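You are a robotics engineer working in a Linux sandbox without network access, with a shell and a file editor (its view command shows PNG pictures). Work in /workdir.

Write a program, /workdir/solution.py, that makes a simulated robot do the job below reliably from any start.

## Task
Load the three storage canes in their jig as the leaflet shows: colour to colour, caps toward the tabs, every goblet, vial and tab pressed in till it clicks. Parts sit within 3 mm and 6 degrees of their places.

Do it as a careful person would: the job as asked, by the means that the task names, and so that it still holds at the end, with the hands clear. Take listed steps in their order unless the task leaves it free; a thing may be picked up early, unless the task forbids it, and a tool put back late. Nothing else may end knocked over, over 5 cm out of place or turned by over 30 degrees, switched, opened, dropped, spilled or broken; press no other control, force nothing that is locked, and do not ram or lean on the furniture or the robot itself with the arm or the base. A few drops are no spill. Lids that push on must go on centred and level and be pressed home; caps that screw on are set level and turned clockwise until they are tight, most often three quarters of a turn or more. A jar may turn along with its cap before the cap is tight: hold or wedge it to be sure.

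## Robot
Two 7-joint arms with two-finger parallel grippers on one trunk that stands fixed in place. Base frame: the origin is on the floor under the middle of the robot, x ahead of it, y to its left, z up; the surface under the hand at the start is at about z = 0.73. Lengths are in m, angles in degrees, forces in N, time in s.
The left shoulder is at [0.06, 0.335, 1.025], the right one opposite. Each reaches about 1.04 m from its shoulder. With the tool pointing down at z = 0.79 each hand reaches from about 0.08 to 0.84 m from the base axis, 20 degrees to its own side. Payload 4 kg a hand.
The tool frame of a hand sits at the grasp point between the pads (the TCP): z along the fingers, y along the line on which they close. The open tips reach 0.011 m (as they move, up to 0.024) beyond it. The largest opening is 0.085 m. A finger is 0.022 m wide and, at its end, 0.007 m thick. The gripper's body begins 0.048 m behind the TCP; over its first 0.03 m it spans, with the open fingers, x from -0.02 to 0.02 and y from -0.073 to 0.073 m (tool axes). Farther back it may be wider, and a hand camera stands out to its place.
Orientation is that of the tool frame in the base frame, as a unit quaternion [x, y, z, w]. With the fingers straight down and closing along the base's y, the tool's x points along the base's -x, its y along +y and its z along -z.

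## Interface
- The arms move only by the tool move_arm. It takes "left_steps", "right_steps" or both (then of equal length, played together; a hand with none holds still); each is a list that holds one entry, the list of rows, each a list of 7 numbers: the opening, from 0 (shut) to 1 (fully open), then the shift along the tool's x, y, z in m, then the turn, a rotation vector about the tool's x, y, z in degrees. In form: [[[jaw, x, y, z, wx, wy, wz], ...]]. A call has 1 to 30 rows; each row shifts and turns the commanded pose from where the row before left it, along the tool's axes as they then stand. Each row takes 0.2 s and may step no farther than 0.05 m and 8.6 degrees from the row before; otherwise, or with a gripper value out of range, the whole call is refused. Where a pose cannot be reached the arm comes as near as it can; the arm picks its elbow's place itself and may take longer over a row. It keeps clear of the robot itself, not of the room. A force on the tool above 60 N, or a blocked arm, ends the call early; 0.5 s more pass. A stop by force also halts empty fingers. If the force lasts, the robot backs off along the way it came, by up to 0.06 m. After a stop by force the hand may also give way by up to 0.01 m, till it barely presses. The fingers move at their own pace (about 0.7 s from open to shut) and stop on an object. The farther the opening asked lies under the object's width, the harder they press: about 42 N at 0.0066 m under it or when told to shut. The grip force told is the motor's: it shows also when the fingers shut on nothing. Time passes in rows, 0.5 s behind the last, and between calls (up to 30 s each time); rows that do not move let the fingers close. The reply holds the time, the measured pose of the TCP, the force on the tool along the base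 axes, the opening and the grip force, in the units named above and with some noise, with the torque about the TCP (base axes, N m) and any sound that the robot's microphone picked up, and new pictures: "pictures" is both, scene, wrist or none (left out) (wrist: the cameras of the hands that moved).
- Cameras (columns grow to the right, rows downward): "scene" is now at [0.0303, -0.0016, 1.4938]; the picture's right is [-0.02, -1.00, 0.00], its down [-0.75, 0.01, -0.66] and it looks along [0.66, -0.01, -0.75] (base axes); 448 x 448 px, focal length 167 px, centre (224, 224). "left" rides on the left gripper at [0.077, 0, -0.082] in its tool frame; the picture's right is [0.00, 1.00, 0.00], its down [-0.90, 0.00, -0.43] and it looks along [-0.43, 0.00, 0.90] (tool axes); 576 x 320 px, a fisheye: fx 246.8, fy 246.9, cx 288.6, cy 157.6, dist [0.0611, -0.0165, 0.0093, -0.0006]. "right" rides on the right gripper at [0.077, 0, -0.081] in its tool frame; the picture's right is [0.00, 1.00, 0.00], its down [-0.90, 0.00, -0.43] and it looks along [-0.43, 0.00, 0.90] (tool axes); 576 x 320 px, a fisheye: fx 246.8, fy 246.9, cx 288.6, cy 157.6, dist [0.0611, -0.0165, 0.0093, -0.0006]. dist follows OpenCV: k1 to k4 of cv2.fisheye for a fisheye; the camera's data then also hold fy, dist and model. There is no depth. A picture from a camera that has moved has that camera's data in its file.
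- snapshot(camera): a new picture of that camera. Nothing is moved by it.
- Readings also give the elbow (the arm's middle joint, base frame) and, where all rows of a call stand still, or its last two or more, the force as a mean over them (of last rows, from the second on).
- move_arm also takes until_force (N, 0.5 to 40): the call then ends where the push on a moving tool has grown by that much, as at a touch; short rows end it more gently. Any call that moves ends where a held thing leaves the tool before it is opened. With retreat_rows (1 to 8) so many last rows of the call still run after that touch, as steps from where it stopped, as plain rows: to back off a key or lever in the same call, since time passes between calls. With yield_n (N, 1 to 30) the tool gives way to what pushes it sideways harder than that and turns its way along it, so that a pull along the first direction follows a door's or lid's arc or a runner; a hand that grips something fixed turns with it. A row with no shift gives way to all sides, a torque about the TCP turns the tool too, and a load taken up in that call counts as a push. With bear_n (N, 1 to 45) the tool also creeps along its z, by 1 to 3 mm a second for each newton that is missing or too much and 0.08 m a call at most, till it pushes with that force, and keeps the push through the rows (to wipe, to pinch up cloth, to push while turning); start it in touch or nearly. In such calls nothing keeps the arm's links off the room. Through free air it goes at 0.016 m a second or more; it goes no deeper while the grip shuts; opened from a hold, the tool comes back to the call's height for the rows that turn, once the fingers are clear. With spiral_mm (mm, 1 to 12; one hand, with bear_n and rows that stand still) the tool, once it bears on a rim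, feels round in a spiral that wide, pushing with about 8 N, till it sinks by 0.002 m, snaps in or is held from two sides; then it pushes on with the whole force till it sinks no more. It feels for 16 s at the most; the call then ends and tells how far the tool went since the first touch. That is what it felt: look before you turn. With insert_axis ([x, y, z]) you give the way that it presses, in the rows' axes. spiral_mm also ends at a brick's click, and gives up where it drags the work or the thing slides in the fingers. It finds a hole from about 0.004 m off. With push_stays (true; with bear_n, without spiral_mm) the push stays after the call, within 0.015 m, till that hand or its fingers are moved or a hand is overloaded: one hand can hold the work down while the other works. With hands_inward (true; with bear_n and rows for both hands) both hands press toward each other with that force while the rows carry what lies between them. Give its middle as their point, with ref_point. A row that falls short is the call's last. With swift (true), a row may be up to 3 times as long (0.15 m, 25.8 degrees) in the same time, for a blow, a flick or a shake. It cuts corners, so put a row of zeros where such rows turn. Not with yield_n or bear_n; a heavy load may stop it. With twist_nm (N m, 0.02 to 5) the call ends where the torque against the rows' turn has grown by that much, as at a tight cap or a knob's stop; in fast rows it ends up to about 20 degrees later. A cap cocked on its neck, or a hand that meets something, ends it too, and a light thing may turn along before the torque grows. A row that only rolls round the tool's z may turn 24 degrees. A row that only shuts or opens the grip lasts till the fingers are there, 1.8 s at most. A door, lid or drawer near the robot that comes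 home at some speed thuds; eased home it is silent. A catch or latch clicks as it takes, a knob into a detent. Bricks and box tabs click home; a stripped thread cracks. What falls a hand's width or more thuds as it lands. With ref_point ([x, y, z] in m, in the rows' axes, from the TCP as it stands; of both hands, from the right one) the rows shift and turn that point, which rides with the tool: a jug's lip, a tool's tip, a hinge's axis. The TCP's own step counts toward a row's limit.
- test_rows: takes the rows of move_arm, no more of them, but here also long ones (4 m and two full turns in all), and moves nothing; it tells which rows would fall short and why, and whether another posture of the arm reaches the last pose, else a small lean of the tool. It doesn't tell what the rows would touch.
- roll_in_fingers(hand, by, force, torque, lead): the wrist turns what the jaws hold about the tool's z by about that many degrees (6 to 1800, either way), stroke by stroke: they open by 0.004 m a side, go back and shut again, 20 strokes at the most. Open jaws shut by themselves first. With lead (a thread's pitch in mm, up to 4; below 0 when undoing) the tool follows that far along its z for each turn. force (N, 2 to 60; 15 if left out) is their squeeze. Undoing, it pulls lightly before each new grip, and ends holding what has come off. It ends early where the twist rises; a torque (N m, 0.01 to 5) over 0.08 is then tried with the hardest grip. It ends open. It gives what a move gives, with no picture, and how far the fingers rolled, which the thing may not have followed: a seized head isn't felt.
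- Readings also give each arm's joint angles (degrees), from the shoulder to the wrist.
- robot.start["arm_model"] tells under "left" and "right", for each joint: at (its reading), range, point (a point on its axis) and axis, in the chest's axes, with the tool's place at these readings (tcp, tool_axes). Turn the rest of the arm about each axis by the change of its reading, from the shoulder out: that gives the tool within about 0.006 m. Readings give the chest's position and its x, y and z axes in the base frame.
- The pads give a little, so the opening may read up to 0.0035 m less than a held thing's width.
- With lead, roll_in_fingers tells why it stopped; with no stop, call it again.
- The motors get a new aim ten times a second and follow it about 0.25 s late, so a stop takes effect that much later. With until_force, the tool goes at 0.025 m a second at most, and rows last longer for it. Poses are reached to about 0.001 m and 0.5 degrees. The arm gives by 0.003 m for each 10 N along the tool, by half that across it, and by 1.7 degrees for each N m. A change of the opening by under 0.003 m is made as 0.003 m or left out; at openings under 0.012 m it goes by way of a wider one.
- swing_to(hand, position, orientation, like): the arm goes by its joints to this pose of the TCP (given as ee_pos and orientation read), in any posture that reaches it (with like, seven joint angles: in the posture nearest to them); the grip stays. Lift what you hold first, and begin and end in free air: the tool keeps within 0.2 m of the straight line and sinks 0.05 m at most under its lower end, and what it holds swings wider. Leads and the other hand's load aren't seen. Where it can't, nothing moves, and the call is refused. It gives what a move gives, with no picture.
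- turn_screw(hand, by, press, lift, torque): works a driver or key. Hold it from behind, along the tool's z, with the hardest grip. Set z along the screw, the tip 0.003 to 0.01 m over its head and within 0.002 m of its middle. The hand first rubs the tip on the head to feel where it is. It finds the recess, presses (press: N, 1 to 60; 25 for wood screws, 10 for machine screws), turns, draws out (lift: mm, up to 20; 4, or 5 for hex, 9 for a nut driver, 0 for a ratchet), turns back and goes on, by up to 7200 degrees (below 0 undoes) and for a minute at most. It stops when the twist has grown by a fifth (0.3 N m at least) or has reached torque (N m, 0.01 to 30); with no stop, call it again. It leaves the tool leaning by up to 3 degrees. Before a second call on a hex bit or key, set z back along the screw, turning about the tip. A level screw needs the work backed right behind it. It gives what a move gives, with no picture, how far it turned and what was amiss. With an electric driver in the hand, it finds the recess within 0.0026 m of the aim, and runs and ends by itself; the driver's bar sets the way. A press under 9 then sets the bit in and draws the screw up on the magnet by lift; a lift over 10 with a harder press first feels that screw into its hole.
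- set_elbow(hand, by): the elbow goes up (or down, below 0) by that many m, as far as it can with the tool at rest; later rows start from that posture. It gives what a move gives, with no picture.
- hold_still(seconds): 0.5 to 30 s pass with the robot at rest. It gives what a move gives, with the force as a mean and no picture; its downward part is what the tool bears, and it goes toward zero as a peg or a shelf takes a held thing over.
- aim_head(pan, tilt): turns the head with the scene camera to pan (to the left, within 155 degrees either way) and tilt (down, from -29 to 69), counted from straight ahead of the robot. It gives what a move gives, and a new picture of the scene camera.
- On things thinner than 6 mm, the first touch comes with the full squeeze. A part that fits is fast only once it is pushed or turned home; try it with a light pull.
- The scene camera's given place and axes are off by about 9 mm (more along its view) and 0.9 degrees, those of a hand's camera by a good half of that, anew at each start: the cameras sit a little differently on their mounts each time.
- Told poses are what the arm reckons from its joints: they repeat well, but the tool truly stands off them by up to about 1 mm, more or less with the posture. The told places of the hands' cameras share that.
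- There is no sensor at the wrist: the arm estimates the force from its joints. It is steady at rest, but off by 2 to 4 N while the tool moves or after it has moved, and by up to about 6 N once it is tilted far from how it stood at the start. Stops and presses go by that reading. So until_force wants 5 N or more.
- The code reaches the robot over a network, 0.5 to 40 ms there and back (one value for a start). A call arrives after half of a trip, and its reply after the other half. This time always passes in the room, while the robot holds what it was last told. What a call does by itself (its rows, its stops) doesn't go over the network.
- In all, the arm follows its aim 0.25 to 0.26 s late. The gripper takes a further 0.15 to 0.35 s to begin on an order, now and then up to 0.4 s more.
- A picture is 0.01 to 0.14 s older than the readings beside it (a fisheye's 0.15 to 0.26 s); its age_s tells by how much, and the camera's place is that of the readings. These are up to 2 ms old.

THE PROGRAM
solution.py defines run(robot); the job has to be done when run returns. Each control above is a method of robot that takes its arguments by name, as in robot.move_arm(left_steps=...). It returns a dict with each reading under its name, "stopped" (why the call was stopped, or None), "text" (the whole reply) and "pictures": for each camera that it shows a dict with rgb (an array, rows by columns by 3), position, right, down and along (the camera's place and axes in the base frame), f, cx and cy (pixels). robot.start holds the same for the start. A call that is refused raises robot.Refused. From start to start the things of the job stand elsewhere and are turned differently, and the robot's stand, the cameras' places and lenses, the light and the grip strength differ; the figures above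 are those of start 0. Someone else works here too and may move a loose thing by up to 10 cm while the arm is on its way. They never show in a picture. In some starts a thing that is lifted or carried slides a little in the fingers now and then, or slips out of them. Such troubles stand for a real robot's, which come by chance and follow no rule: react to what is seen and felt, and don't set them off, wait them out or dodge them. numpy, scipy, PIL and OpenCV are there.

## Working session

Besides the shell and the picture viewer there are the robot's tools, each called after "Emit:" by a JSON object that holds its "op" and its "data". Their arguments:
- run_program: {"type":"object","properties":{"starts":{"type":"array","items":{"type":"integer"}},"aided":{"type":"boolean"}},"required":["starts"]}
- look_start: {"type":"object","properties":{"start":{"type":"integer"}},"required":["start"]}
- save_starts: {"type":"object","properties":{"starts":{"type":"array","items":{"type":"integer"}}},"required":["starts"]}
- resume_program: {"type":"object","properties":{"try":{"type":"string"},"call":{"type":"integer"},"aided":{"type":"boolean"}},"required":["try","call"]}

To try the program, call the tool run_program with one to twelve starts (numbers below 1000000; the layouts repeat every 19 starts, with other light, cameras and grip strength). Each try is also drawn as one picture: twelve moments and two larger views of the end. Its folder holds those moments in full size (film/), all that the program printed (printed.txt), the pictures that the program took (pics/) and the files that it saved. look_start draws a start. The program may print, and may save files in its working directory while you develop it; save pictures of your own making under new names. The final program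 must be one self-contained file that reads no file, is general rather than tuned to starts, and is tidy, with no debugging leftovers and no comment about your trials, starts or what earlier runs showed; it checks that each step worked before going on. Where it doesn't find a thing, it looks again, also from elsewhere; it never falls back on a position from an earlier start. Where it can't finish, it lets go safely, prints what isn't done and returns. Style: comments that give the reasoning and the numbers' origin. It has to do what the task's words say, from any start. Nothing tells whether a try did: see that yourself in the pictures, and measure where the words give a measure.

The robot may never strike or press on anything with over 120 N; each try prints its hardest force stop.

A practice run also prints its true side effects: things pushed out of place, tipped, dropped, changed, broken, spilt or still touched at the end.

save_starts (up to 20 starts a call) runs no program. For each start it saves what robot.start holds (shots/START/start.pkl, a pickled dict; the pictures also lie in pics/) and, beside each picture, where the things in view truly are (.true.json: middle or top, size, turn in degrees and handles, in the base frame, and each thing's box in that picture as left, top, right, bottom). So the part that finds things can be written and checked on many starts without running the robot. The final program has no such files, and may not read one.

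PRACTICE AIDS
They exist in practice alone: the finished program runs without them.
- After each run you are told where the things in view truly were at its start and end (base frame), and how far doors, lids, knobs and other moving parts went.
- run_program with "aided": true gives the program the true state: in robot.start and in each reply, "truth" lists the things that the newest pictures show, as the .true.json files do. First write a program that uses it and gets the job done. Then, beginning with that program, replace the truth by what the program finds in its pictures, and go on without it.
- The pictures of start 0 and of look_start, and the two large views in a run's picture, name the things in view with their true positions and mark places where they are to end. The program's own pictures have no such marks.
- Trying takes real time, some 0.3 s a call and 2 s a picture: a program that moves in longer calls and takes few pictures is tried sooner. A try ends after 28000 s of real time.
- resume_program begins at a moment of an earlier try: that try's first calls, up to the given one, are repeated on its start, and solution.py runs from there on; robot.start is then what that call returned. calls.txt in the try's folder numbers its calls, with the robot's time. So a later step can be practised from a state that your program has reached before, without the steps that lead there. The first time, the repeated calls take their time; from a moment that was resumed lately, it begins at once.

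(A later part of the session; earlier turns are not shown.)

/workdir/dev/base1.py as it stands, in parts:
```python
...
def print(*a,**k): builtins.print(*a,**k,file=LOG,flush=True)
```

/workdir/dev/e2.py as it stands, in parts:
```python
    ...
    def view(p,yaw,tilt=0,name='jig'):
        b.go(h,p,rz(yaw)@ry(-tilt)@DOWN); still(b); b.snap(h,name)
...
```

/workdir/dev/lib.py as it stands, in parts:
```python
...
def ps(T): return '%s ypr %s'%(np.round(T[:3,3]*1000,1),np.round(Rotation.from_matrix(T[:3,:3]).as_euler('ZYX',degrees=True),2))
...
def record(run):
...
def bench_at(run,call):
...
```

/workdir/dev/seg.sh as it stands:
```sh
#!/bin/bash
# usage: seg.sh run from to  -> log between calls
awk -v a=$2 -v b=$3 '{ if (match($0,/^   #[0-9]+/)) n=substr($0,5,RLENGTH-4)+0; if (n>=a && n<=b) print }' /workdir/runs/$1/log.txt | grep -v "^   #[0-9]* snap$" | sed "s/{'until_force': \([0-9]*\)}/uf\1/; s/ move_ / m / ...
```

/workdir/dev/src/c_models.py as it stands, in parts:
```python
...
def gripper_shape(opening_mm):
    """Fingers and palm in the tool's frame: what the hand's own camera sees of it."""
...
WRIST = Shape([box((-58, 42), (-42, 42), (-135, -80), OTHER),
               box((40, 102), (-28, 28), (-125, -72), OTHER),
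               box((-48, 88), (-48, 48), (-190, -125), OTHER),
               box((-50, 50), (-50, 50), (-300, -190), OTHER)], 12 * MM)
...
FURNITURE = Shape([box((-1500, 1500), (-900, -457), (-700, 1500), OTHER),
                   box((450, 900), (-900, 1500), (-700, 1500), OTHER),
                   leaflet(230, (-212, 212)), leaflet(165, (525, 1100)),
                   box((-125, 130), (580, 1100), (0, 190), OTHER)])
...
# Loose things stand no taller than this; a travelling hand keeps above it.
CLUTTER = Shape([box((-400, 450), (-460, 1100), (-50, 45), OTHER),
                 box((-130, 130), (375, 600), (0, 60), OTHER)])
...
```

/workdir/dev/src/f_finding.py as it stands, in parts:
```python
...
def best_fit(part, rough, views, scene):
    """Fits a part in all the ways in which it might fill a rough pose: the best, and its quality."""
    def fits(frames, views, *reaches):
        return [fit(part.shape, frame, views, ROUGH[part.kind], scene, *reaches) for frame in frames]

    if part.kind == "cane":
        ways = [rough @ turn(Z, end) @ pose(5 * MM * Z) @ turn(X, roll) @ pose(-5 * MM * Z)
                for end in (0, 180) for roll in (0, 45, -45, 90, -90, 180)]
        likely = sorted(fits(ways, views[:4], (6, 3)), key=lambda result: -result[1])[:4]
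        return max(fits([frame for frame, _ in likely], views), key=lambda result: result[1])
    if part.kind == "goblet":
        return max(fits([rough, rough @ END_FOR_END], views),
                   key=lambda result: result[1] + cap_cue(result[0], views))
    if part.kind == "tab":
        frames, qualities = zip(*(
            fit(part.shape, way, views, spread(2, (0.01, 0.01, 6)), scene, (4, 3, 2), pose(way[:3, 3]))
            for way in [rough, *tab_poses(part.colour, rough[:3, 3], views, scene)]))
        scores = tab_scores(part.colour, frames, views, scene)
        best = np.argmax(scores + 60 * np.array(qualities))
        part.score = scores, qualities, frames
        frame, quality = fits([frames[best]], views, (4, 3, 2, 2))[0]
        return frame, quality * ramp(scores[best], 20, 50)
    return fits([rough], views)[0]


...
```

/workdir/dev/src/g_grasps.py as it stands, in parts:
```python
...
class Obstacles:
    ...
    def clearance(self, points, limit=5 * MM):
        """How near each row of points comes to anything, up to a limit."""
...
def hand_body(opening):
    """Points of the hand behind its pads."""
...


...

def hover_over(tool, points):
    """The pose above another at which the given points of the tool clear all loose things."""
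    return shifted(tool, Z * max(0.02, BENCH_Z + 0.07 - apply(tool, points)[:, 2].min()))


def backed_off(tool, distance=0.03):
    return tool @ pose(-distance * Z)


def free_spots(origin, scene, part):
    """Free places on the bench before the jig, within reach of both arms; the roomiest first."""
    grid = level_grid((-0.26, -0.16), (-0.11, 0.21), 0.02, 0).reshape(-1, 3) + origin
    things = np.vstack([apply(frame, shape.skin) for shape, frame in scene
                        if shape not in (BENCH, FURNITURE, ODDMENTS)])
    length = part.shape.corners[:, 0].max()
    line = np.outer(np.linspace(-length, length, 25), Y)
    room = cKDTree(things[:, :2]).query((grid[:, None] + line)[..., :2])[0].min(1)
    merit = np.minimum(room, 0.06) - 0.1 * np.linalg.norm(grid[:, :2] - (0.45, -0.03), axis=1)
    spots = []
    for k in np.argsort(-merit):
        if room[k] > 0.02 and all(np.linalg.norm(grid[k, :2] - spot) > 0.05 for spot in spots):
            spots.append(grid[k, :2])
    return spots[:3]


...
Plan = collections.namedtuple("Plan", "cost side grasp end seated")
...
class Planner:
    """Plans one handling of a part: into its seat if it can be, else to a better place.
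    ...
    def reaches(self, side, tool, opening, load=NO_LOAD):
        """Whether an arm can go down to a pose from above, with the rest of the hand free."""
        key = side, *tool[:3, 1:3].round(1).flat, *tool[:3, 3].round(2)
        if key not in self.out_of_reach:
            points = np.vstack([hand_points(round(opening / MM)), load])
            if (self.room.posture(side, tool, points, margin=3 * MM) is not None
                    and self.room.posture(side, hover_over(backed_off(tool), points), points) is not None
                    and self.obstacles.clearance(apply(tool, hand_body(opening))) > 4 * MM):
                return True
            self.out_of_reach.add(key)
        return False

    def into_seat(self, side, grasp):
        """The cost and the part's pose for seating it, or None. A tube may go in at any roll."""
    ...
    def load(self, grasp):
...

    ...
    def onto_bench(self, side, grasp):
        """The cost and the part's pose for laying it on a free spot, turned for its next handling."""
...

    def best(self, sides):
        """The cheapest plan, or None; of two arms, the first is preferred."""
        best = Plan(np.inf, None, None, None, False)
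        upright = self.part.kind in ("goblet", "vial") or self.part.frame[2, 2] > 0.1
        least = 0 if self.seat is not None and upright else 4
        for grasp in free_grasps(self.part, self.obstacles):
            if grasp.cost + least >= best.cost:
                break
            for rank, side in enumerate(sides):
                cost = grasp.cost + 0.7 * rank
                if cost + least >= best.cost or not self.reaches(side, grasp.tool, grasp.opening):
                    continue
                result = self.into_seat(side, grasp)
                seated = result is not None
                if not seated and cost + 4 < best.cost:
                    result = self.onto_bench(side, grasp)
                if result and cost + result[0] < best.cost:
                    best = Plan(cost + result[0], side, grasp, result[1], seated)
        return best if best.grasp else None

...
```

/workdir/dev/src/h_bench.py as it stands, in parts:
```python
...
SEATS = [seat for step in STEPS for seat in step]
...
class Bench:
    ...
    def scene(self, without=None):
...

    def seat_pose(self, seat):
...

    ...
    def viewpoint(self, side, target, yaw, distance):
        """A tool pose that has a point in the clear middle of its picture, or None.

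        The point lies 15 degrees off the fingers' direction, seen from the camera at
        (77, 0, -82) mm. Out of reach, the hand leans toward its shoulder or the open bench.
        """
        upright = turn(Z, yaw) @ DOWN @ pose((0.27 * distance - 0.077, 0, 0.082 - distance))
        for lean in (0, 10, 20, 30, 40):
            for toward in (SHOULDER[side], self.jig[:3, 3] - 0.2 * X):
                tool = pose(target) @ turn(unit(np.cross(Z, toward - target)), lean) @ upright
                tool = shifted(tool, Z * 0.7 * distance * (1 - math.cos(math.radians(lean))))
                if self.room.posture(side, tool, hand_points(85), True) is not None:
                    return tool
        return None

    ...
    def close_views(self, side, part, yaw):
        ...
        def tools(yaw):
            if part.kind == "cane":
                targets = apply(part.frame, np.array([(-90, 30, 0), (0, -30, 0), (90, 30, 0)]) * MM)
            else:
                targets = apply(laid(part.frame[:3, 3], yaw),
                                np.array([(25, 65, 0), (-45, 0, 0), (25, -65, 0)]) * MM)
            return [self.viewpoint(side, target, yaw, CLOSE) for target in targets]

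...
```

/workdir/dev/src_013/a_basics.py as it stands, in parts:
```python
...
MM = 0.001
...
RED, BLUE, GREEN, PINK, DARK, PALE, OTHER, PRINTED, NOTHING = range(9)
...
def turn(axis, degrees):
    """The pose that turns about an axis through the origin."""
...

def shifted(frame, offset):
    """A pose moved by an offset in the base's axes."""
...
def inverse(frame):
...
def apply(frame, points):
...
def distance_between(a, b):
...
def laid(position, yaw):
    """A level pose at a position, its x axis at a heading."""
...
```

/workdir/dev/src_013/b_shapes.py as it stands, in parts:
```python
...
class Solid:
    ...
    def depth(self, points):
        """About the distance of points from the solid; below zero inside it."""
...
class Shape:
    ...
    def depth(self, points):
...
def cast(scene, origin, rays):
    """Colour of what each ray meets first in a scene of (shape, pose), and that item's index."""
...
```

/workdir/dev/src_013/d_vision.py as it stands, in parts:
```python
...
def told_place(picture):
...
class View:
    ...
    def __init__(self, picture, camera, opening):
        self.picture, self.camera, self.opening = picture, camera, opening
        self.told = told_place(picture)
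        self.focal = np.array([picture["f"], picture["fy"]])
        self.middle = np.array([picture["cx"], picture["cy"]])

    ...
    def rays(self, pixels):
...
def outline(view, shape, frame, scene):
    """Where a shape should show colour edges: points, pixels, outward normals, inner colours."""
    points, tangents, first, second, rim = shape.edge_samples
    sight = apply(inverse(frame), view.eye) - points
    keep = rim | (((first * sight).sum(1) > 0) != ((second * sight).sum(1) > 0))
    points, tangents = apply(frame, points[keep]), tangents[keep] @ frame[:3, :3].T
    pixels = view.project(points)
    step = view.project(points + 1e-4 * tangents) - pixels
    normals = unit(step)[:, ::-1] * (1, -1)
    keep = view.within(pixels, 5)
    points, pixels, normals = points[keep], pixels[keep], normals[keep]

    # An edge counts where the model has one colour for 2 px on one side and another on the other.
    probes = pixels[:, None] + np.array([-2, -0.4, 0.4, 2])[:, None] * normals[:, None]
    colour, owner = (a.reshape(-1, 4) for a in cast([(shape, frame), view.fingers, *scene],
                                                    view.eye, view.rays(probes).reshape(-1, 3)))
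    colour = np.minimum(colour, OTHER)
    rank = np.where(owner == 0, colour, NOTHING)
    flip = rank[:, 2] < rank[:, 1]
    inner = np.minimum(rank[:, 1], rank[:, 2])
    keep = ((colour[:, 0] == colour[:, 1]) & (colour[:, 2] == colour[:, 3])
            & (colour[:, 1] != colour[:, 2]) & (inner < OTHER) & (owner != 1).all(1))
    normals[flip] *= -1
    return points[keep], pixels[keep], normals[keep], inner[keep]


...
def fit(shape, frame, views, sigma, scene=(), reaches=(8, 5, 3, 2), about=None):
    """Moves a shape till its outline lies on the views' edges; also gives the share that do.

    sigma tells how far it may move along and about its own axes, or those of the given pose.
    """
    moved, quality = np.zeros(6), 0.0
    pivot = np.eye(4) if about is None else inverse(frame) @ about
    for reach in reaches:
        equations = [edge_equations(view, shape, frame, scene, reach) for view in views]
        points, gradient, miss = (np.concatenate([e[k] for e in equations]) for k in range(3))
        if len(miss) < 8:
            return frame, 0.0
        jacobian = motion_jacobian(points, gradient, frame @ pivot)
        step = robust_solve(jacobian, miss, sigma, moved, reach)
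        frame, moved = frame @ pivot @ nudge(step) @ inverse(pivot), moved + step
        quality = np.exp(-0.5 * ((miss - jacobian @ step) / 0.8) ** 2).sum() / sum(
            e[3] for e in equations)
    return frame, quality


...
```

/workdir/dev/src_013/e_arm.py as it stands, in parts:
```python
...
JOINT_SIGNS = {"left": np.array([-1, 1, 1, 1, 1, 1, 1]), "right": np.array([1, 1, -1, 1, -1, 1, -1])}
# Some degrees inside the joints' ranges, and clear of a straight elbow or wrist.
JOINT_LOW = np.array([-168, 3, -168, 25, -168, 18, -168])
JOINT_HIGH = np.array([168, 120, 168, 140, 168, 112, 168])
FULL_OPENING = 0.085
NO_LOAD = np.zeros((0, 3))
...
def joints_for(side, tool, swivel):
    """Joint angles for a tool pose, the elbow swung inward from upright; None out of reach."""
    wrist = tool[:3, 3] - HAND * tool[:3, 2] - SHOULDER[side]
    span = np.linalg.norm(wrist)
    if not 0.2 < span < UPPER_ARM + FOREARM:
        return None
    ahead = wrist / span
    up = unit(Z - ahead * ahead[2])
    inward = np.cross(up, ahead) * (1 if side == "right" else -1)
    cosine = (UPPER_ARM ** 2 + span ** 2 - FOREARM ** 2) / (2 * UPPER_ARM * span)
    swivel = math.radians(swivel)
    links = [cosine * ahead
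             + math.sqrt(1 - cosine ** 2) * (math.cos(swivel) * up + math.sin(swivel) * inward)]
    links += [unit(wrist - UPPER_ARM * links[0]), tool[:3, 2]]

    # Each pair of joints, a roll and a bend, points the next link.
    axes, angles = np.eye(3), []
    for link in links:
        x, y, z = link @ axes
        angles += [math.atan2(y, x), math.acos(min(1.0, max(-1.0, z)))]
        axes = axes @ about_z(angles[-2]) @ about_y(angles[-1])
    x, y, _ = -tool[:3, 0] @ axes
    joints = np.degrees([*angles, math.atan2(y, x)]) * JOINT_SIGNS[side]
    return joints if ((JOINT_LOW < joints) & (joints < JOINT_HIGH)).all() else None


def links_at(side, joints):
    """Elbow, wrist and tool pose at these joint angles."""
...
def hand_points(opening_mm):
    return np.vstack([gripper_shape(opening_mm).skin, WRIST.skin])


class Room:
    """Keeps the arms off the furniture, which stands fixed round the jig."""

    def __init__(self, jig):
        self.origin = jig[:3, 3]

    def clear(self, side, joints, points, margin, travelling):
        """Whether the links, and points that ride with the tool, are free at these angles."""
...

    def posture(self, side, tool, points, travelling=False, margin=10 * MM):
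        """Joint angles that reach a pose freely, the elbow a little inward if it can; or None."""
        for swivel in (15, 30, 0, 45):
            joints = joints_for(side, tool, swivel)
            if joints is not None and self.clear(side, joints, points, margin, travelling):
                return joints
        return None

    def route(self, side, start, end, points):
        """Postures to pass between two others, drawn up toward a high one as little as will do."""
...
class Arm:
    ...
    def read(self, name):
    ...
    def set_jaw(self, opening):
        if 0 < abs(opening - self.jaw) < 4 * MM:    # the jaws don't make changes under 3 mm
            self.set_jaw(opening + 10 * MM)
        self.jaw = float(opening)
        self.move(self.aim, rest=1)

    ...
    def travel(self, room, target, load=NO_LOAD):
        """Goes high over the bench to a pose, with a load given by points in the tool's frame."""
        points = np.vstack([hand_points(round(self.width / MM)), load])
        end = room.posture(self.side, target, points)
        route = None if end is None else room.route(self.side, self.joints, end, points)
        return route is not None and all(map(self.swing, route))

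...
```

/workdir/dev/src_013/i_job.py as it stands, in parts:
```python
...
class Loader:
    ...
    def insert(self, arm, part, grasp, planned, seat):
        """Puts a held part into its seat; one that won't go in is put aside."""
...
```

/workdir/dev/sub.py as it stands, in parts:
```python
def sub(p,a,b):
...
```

View /workdir/tmp/m.png

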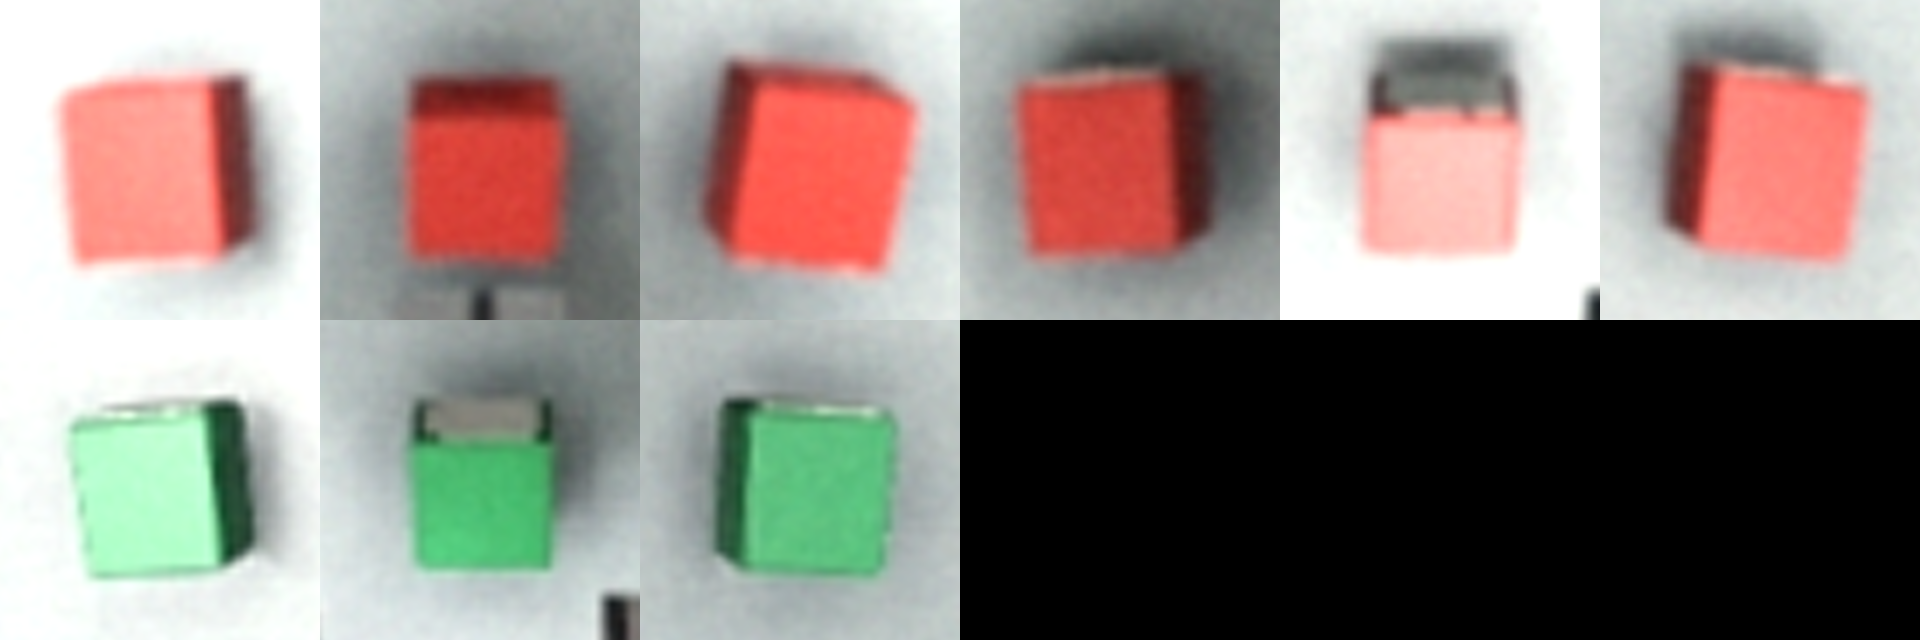

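```bash
cd /workdir && cat > tmp/t_tr.py <<'EOF'
exec(open('/workdir/dev/lib.py').read())
R,S=record('013_start3')
for n,side,hc,kind in ((495,'left',476,'vial'),(857,'left',836,'tab')):
    b=bench_at('013_start3',hc); arm=b.arms[side]; arm.reading=R[n]; pts=hand_points(round(arm.width/MM)); j=arm.joints
    e,w,t=links_at(side,j); print(n,'joints',j,'tool',ps(t))
    print(' furniture gap hand %.1f links %s clutter %.1f'%(FURNITURE.depth(apply(t,pts)-b.room.origin).min()/MM, FURNITURE.depth(np.array([e,w])-b.room.origin)/MM, CLUTTER.depth(apply(t,pts)-b.room.origin).min()/MM))
    p=min((q for q in b.loose if q.kind==kind),key=lambda q:distance_between(q.frame,t)); seat=next(s for s in SEATS if s[:2]==(p.kind,p.colour) and s not in b.seated)
    pl=Planner(b.room,b.scene(p),p,b.seat_pose(seat)).best((side,)); tool=pl.end@pl.grasp.grip; load=apply(inverse(pl.grasp.grip),p.shape.corners); P=np.vstack([pts,load])
    print(' plan',pl.seated,ps(tool))
    for name,T in (('tool',tool),('hover',hover_over(tool,P)),('hoverb',hover_over(backed_off(tool),P))):
        print('  ',name,[None if (x:=joints_for(side,T,sw)) is None else np.round(x) for sw in (15,30,0,45)][:4], b.room.posture(side,T,P) is not None)
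    end=b.room.posture(side,hover_over(tool,P),P)
    if end is not None: print('  route',b.room.route(side,j,end,P))
EOF
OMP_NUM_THREADS=1 python3 tmp/t_tr.py 2>&1 | grep -v Warn
```

```text
495 joints [   2.9   74.1   17.5   20.2  -32.5   73.3 -128.6] tool [853.4 255.3 831.3] ypr [134.41  20.32 179.81]
 furniture gap hand 45.9 links [220.282  144.0296] clutter 29.8
 plan False [417.1  18.3 758.1] ypr [-90.  30. 180.]
   tool [array([62., 60., 17., 74.,  4., 71., 38.]), array([ 69.,  64.,  34.,  74., -10.,  71.,  49.]), array([53., 59.,  0., 74., 18., 73., 28.]), array([ 76.,  69.,  49.,  74., -24.,  74.,  59.])] True
   hover [array([62., 54., 18., 73.,  5., 78., 40.]), array([70., 58., 36., 73., -9., 78., 50.]), array([53., 53., -0., 73., 18., 80., 30.]), array([ 76.,  63.,  52.,  73., -21.,  81.,  60.])] True
   hoverb [array([62., 55., 18., 69.,  4., 80., 40.]), array([70., 59., 36., 69., -9., 80., 49.]), array([54., 54., -0., 69., 17., 82., 30.]), array([ 76.,  64.,  52.,  69., -22.,  83.,  59.])] True
  route [array([   8.4719,   68.7126,   19.4937,   27.2593,  -30.5175,   73.2994, -128.6   ]), array([61.7642, 50.7311, 20.3849, 74.4332,  3.0329, 77.2717, 40.0589]), array([62.1137, 54.1205, 18.4902, 72.6155,  4.7783, 77.7138, 40.0589])]
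857 joints [59.1 46.  19.8 81.9 -9.6 62.5 51.2] tool [416.2 -20.3 832.6] ypr [-90.33   9.69 178.  ]
 furniture gap hand 342.9 links [455.0953 434.1907] clutter 31.4
 plan True [ 603.3 -176.6  779.2] ypr [ 90.09  10.   180.  ]
   tool [array([  43.,   74.,   16.,   29.,  -24.,   73., -124.]), array([  46.,   75.,   31.,   29.,  -39.,   75., -120.]), array([  40.,   73.,   -0.,   29.,   -8.,   72., -128.]), array([  49.,   77.,   46.,   29.,  -54.,   78., -117.])] True
   hover [None, None, None, None] False
   hoverb [array([  43.,   70.,   16.,   27.,  -23.,   78., -125.]), array([  46.,   71.,   31.,   27.,  -38.,   80., -121.]), array([  40.,   70.,    0.,   27.,   -8.,   77., -129.]), array([  48.,   73.,   47.,   27.,  -53.,   83., -118.])] True
```

```bash
cd /workdir && dev/seg.sh 013_start3 476 530 | grep -E "best|refit|refused|TROUBLE"; grep -n -A3 "#495 " runs/013_start3/log.txt | cut -c1-200
```

```text
<< refit True 4 views q0.81 [583.2 128.8 736.7] ypr [ 2. 0.1 -0.1]
<< best left bench cost 7.1 grasp 2.9 w12.4 open24.4 slant 29>30 tool [862.2 242.6 759. ] ypr [134.6 29.4 180. ] (1s cpu)
<< refit True 3 views q0.89 [870.3 233.8 736.7] ypr [134.6 0.5 0. ]
<< best left bench cost 7.1 grasp 3.0 w12.4 open24.4 slant 20>20 tool [853.2 251.2 758.4] ypr [134.6 20.5 180. ] (1s cpu)
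>> put_aside TROUBLE
<< best left bench cost 7.1 grasp 2.9 w12.4 open24.4 slant 30>30 tool [861.9 242.9 758.1] ypr [ 134.6 30. -180. ] (1s cpu)
<< refit True 3 views q0.95 [871.1 234.4 736.8] ypr [133. 0.9 -0. ]
<< best left bench cost 7.1 grasp 2.9 w12.4 open24.4 slant 30>30 tool [862.6 243.5 758.5] ypr [ 133. 30.9 -180. ] (1s cpu)
<< best left SEAT cost 1.0 grasp 1.0 w12.4 open24.4 slant 10>0 tool [762.4 184.2 758.9] ypr [ -89.4 -0. -170. ]
604:   #495 move_ l t779 [854.6 249.9 827.7] F [-0.7, 0.4, -1.6] w 0.0124  
605-<< pick ok (0s cpu)
606->> put_aside TROUBLE
607-   #496 move_ l t782 [854.3 250.2 772.5] F [-1.3, -0.2, -0.8] w 0.0124 {'until_force': 9} 
```

```bash
cd /workdir && python3 -c "
import pickle; st=pickle.load(open('shots/0/start.pkl','rb')); m=st['arm_model']
for h in ('left','right'):
    x=m[h]; print(h, [j['range'] for j in (x['joints'] if isinstance(x,dict) and 'joints' in x else x)] if True else '')
" 2>&1 | tail -3; grep -h "^seat\|landed" runs/013_start3/log.txt | head -12
```

```text
    x=m[h]; print(h, [j['range'] for j in (x['joints'] if isinstance(x,dict) and 'joints' in x else x)] if True else '')
                      ~^^^^^^^^^
TypeError: string indices must be integers, not 'str'
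seat 0.48 [-0.54  0.26  1.11] rot [-0.18  0.11 -0.03]
landed 0.1
seat 0.56 [ 0.   -0.4   1.11] rot [-0.27 -0.05 -0.04]
landed -0.5
seat 0.74 [-0.25 -0.4   1.29] rot [-0.12  0.01 -0.  ]
landed 1.1
seat 0.67 [-0.17  0.62 -0.84] rot [0.02 0.06 0.02]
landed 1.5
seat 0.71 [ 1.17  0.22 -0.23] rot [-0.01 -0.02 -0.01]
landed 3.0
seat 0.65 [-0.83  0.57 -0.59] rot [ 0.02  0.02 -0.04]
landed 2.3
```

```bash
cd /workdir && python3 -c "
import pickle; st=pickle.load(open('shots/0/start.pkl','rb')); print(str(st['arm_model'])[:1500])"
```

```text
{'left': {'at': [1.01, 23.44, -42.14, 81.83, 15.67, 80.72, 136.7], 'range': [[-175.0, 175.0], [-126.0, 126.0], [-175.0, 175.0], [2.0, 145.0], [-175.0, 175.0], [-117.0, 117.0], [-175.0, 175.0]], 'point': [[0.06, 0.33, -0.1284], [0.0601, 0.3354, 0.0], [0.1439, 0.3403, 0.193], [0.2235, 0.3341, 0.3878], [0.3692, 0.1884, 0.3558], [0.4452, 0.1166, 0.3387], [0.445, 0.1164, 0.1712]], 'axis': [[0.0, 0.0, -1.0], [0.0176, 0.9998, 0.0], [0.3977, -0.007, 0.9175], [0.6286, 0.7305, -0.2669], [0.7181, -0.6769, -0.1615], [0.6859, 0.7277, -0.0003], [-0.0003, -0.0001, -1.0]], 'slides': [False, False, False, False, False, False, False], 'tcp': [0.4449, 0.1164, 0.0292], 'tool_axes': [[-1.0, 0.0, 0.0003], [0.0, 1.0, -0.0001], [-0.0003, -0.0001, -1.0]]}, 'right': {'at': [-33.07, 23.61, -59.82, 85.38, 20.44, 82.69, 152.75], 'range': [[-175.0, 175.0], [-126.0, 126.0], [-175.0, 175.0], [2.0, 145.0], [-175.0, 175.0], [-117.0, 117.0], [-175.0, 175.0]], 'point': [[0.06, -0.33, -0.1284], [0.0571, -0.3345, 0.0], [0.1242, -0.3858, 0.1928], [0.1923, -0.4264, 0.3877], [0.3737, -0.3263, 0.3635], [0.467, -0.2781, 0.3501], [0.467, -0.2779, 0.1826]], 'axis': [[0.0, 0.0, 1.0], [0.5457, 0.838, 0.0], [-0.3357, 0.2186, -0.9163], [-0.3895, 0.8535, 0.3463], [-0.882, -0.4539, 0.1268],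 [-0.4577, 0.8891, -0.0002], [-0.0004, 0.0, 1.0]], 'slides': [False, False, False, False, False, False, False], 'tcp': [0.4671, -0.2779, 0.0406], 'tool_axes': [[-1.0, 0.0002, -0.0004], [0.0002, 1.0, 0.0], [0.0004, 0.0, -1.0]]}}
```

```bash
cd /workdir && python3 - <<'EOF'
import sys; sys.path.insert(0,'dev')
from sub import sub
# ---- finding
sub('src/f_finding.py','''        part.score = scores, qualities, frames
''','')
# ---- vision
sub('src/d_vision.py','''        self.told = told_place(picture)
        self.focal''','''        self.told = told_place(picture)
        self.load = []      # what the fingers hold, once it has been measured
        self.focal''')
sub('src/d_vision.py','''    colour, owner = (a.reshape(-1, 4) for a in cast([(shape, frame), view.fingers, *scene],
                                                    view.eye, view.rays(probes).reshape(-1, 3)))
''','''    scene = [(shape, frame), view.fingers, *view.load, *scene]
    colour, owner = (a.reshape(-1, 4) for a in cast(scene, view.eye, view.rays(probes).reshape(-1, 3)))
''')
sub('src/d_vision.py','''        points, gradient, miss = (np.concatenate([e[k] for e in equations]) for k in range(3))
        if len(miss) < 8:
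            return frame, 0.0
''','''        if sum(len(e[2]) for e in equations) < 8:
            return frame, 0.0
        points, gradient, miss = (np.concatenate([e[k] for e in equations]) for k in range(3))
''')
sub('src/c_models.py','(-50, 45), OTHER)','(-50, 42), OTHER)')
# ---- arm
sub('src/e_arm.py','''# Some degrees inside the joints' ranges, and clear of a straight elbow or wrist.
JOINT_LOW = np.array([-168, 3, -168, 25, -168, 18, -168])
JOINT_HIGH = np.array([168, 120, 168, 140, 168, 112, 168])
''','''# Just inside the joints' ranges, and clear of a straight elbow or wrist.
JOINT_LOW = np.array([-172, -1, -172, 21, -172, 14, -172])
JOINT_HIGH = np.array([172, 124, 172, 144, 172, 116, 172])
''')
sub('src/e_arm.py','''    joints = np.degrees([*angles, math.atan2(y, x)]) * JOINT_SIGNS[side]
    return joints if ((JOINT_LOW < joints) & (joints < JOINT_HIGH)).all() else None
''','''    return np.degrees([*angles, math.atan2(y, x)]) * JOINT_SIGNS[side]
''')
sub('src/e_arm.py','''    return np.vstack([gripper_shape(opening_mm).skin, WRIST.skin])

''','''    return np.vstack([gripper_shape(opening_mm).skin, WRIST.skin])


def riding_points(opening, load=NO_LOAD):
    """Points of the hand and its load, in the tool's frame."""
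    return np.vstack([hand_points(round(opening / MM)), load])

''')
sub('src/e_arm.py','''    def posture(self, side, tool, points, travelling=False, margin=10 * MM):
        """Joint angles that reach a pose freely, the elbow a little inward if it can; or None."""
        for swivel in (15, 30, 0, 45):
            joints = joints_for(side, tool, swivel)
            if joints is not None and self.clear(side, joints, points, margin, travelling):
                return joints
        return None
''','''    def posture(self, side, tool, points, travelling=False, margin=10 * MM, spare=4):
        """Joint angles that reach a pose freely, the elbow a little inward if it can; or None.

        Plans keep a margin and some spare degrees, so that a corrected pose can still be reached.
        """
        for swivel in (15, 30, 0, 45):
            joints = joints_for(side, tool, swivel)
            if (joints is not None and np.minimum(joints - JOINT_LOW, JOINT_HIGH - joints).min() > spare
                    and self.clear(side, joints, points, margin, travelling)):
                return joints
        return None

    def hover_over(self, tool, opening, load=NO_LOAD):
        """The pose above another from which to travel. A load stays low, in case it slips out."""
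        riding, rise = apply(tool, riding_points(opening, load)) - self.origin, 0.02
        for _ in range(3):
            rise += max(0, (0.01 if len(load) else 0.028) - CLUTTER.depth(riding + rise * Z).min())
        return shifted(tool, rise * Z)
''')
sub('src/e_arm.py','''        points = np.vstack([hand_points(round(self.width / MM)), load])
        end = room.posture(self.side, target, points)
''','''        points = riding_points(self.width, load)
        end = room.posture(self.side, target, points)
        if end is None:
            end = room.posture(self.side, target, points, margin=4 * MM, spare=0)
''')
sub('src/e_arm.py','''        self.jaw = float(opening)
''','''        self.jaw = min(float(opening), FULL_OPENING)
''')
# ---- grasps
s=open('dev/src/g_grasps.py').read()
a=s.index('def hover_over'); b=s.index('def backed_off'); s=s[:a]+s[b:]
s=s.replace('''def free_spots(''','''def wrist_cost(side, start, tool):
    """The cost of rolling the wrist from an angle to where a pose needs it: 9 s for a half turn."""
    joints = joints_for(side, tool, 15)
    return (0, start) if joints is None else (abs(joints[6] - start) / 225, joints[6])


def free_spots(''')
open('dev/src/g_grasps.py','w').write(s)
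sub('src/g_grasps.py','''            points = np.vstack([hand_points(round(opening / MM)), load])
            if (self.room.posture(side, tool, points, margin=3 * MM) is not None
                    and self.room.posture(side, hover_over(backed_off(tool), points), points) is not None
                    and self.obstacles.clearance(apply(tool, hand_body(opening))) > 4 * MM):
''','''            room, points = self.room, riding_points(opening, load)
            if (room.posture(side, tool, points, margin=3 * MM) is not None
                    and all(room.posture(side, room.hover_over(low, opening), points) is not None
                            for low in (tool, backed_off(tool)))
                    and self.obstacles.clearance(apply(tool, hand_body(opening))) > 4 * MM):
''')
sub('src/g_grasps.py','''    def best(self, sides):
        """The cheapest plan, or None; of two arms, the first is preferred."""''','''    def best(self, arms):
        """The cheapest plan, or None; of two arms, the first is preferred."""''')
sub('src/g_grasps.py','''            for rank, side in enumerate(sides):
                cost = grasp.cost + 0.7 * rank
                if cost + least >= best.cost or not self.reaches(side, grasp.tool, grasp.opening):
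                    continue
                result = self.into_seat(side, grasp)
                seated = result is not None
                if not seated and cost + 4 < best.cost:
                    result = self.onto_bench(side, grasp)
                if result and cost + result[0] < best.cost:
                    best = Plan(cost + result[0], side, grasp, result[1], seated)
''','''            for rank, arm in enumerate(arms):
                cost, wrist = wrist_cost(arm.side, arm.joints[6], grasp.tool)
                cost += grasp.cost + 0.7 * rank
                if cost + least >= best.cost or not self.reaches(arm.side, grasp.tool, grasp.opening):
                    continue
                result = self.into_seat(arm.side, grasp)
                seated = result is not None
                if not seated and cost + 4 < best.cost:
                    result = self.onto_bench(arm.side, grasp)
                if result:
                    cost += result[0] + wrist_cost(arm.side, wrist, result[1] @ grasp.grip)[0]
                    if cost < best.cost:
                        best = Plan(cost, arm.side, grasp, result[1], seated)
''')
sub('src/h_bench.py','''                targets = apply(laid(part.frame[:3, 3], yaw),
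                                np.array([(25, 65, 0), (-45, 0, 0), (25, -65, 0)]) * MM)
''','''                aside = 95 if part.kind == "tab" else 65    # a tab's sides tell where its label is
                targets = apply(laid(part.frame[:3, 3], yaw),
                                np.array([(25, aside, 0), (-45, 0, 0), (25, -aside, 0)]) * MM)
''')
sub('src/h_bench.py','hand_points(85), True)','riding_points(FULL_OPENING), True)')
EOF
grep -n "hand_points\|hover_over" dev/src/*.py
```

```text
dev/src/e_arm.py:70:def hand_points(opening_mm):
dev/src/e_arm.py:76:    return np.vstack([hand_points(round(opening / MM)), load])
dev/src/e_arm.py:107:    def hover_over(self, tool, opening, load=NO_LOAD):
dev/src/g_grasps.py:57:    points = hand_points(round(opening / MM))
dev/src/g_grasps.py:225:                    and all(room.posture(side, room.hover_over(low, opening), points) is not None
dev/src/i_job.py:32:        points = np.vstack([hand_points(round(arm.width / MM)), load])
dev/src/i_job.py:33:        return arm.move(hover_over(arm.aim, points), step=0.01)
dev/src/i_job.py:36:        points = np.vstack([hand_points(round(arm.width / MM)), load])
dev/src/i_job.py:37:        return arm.travel(self.bench.room, hover_over(tool, points), load)
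```

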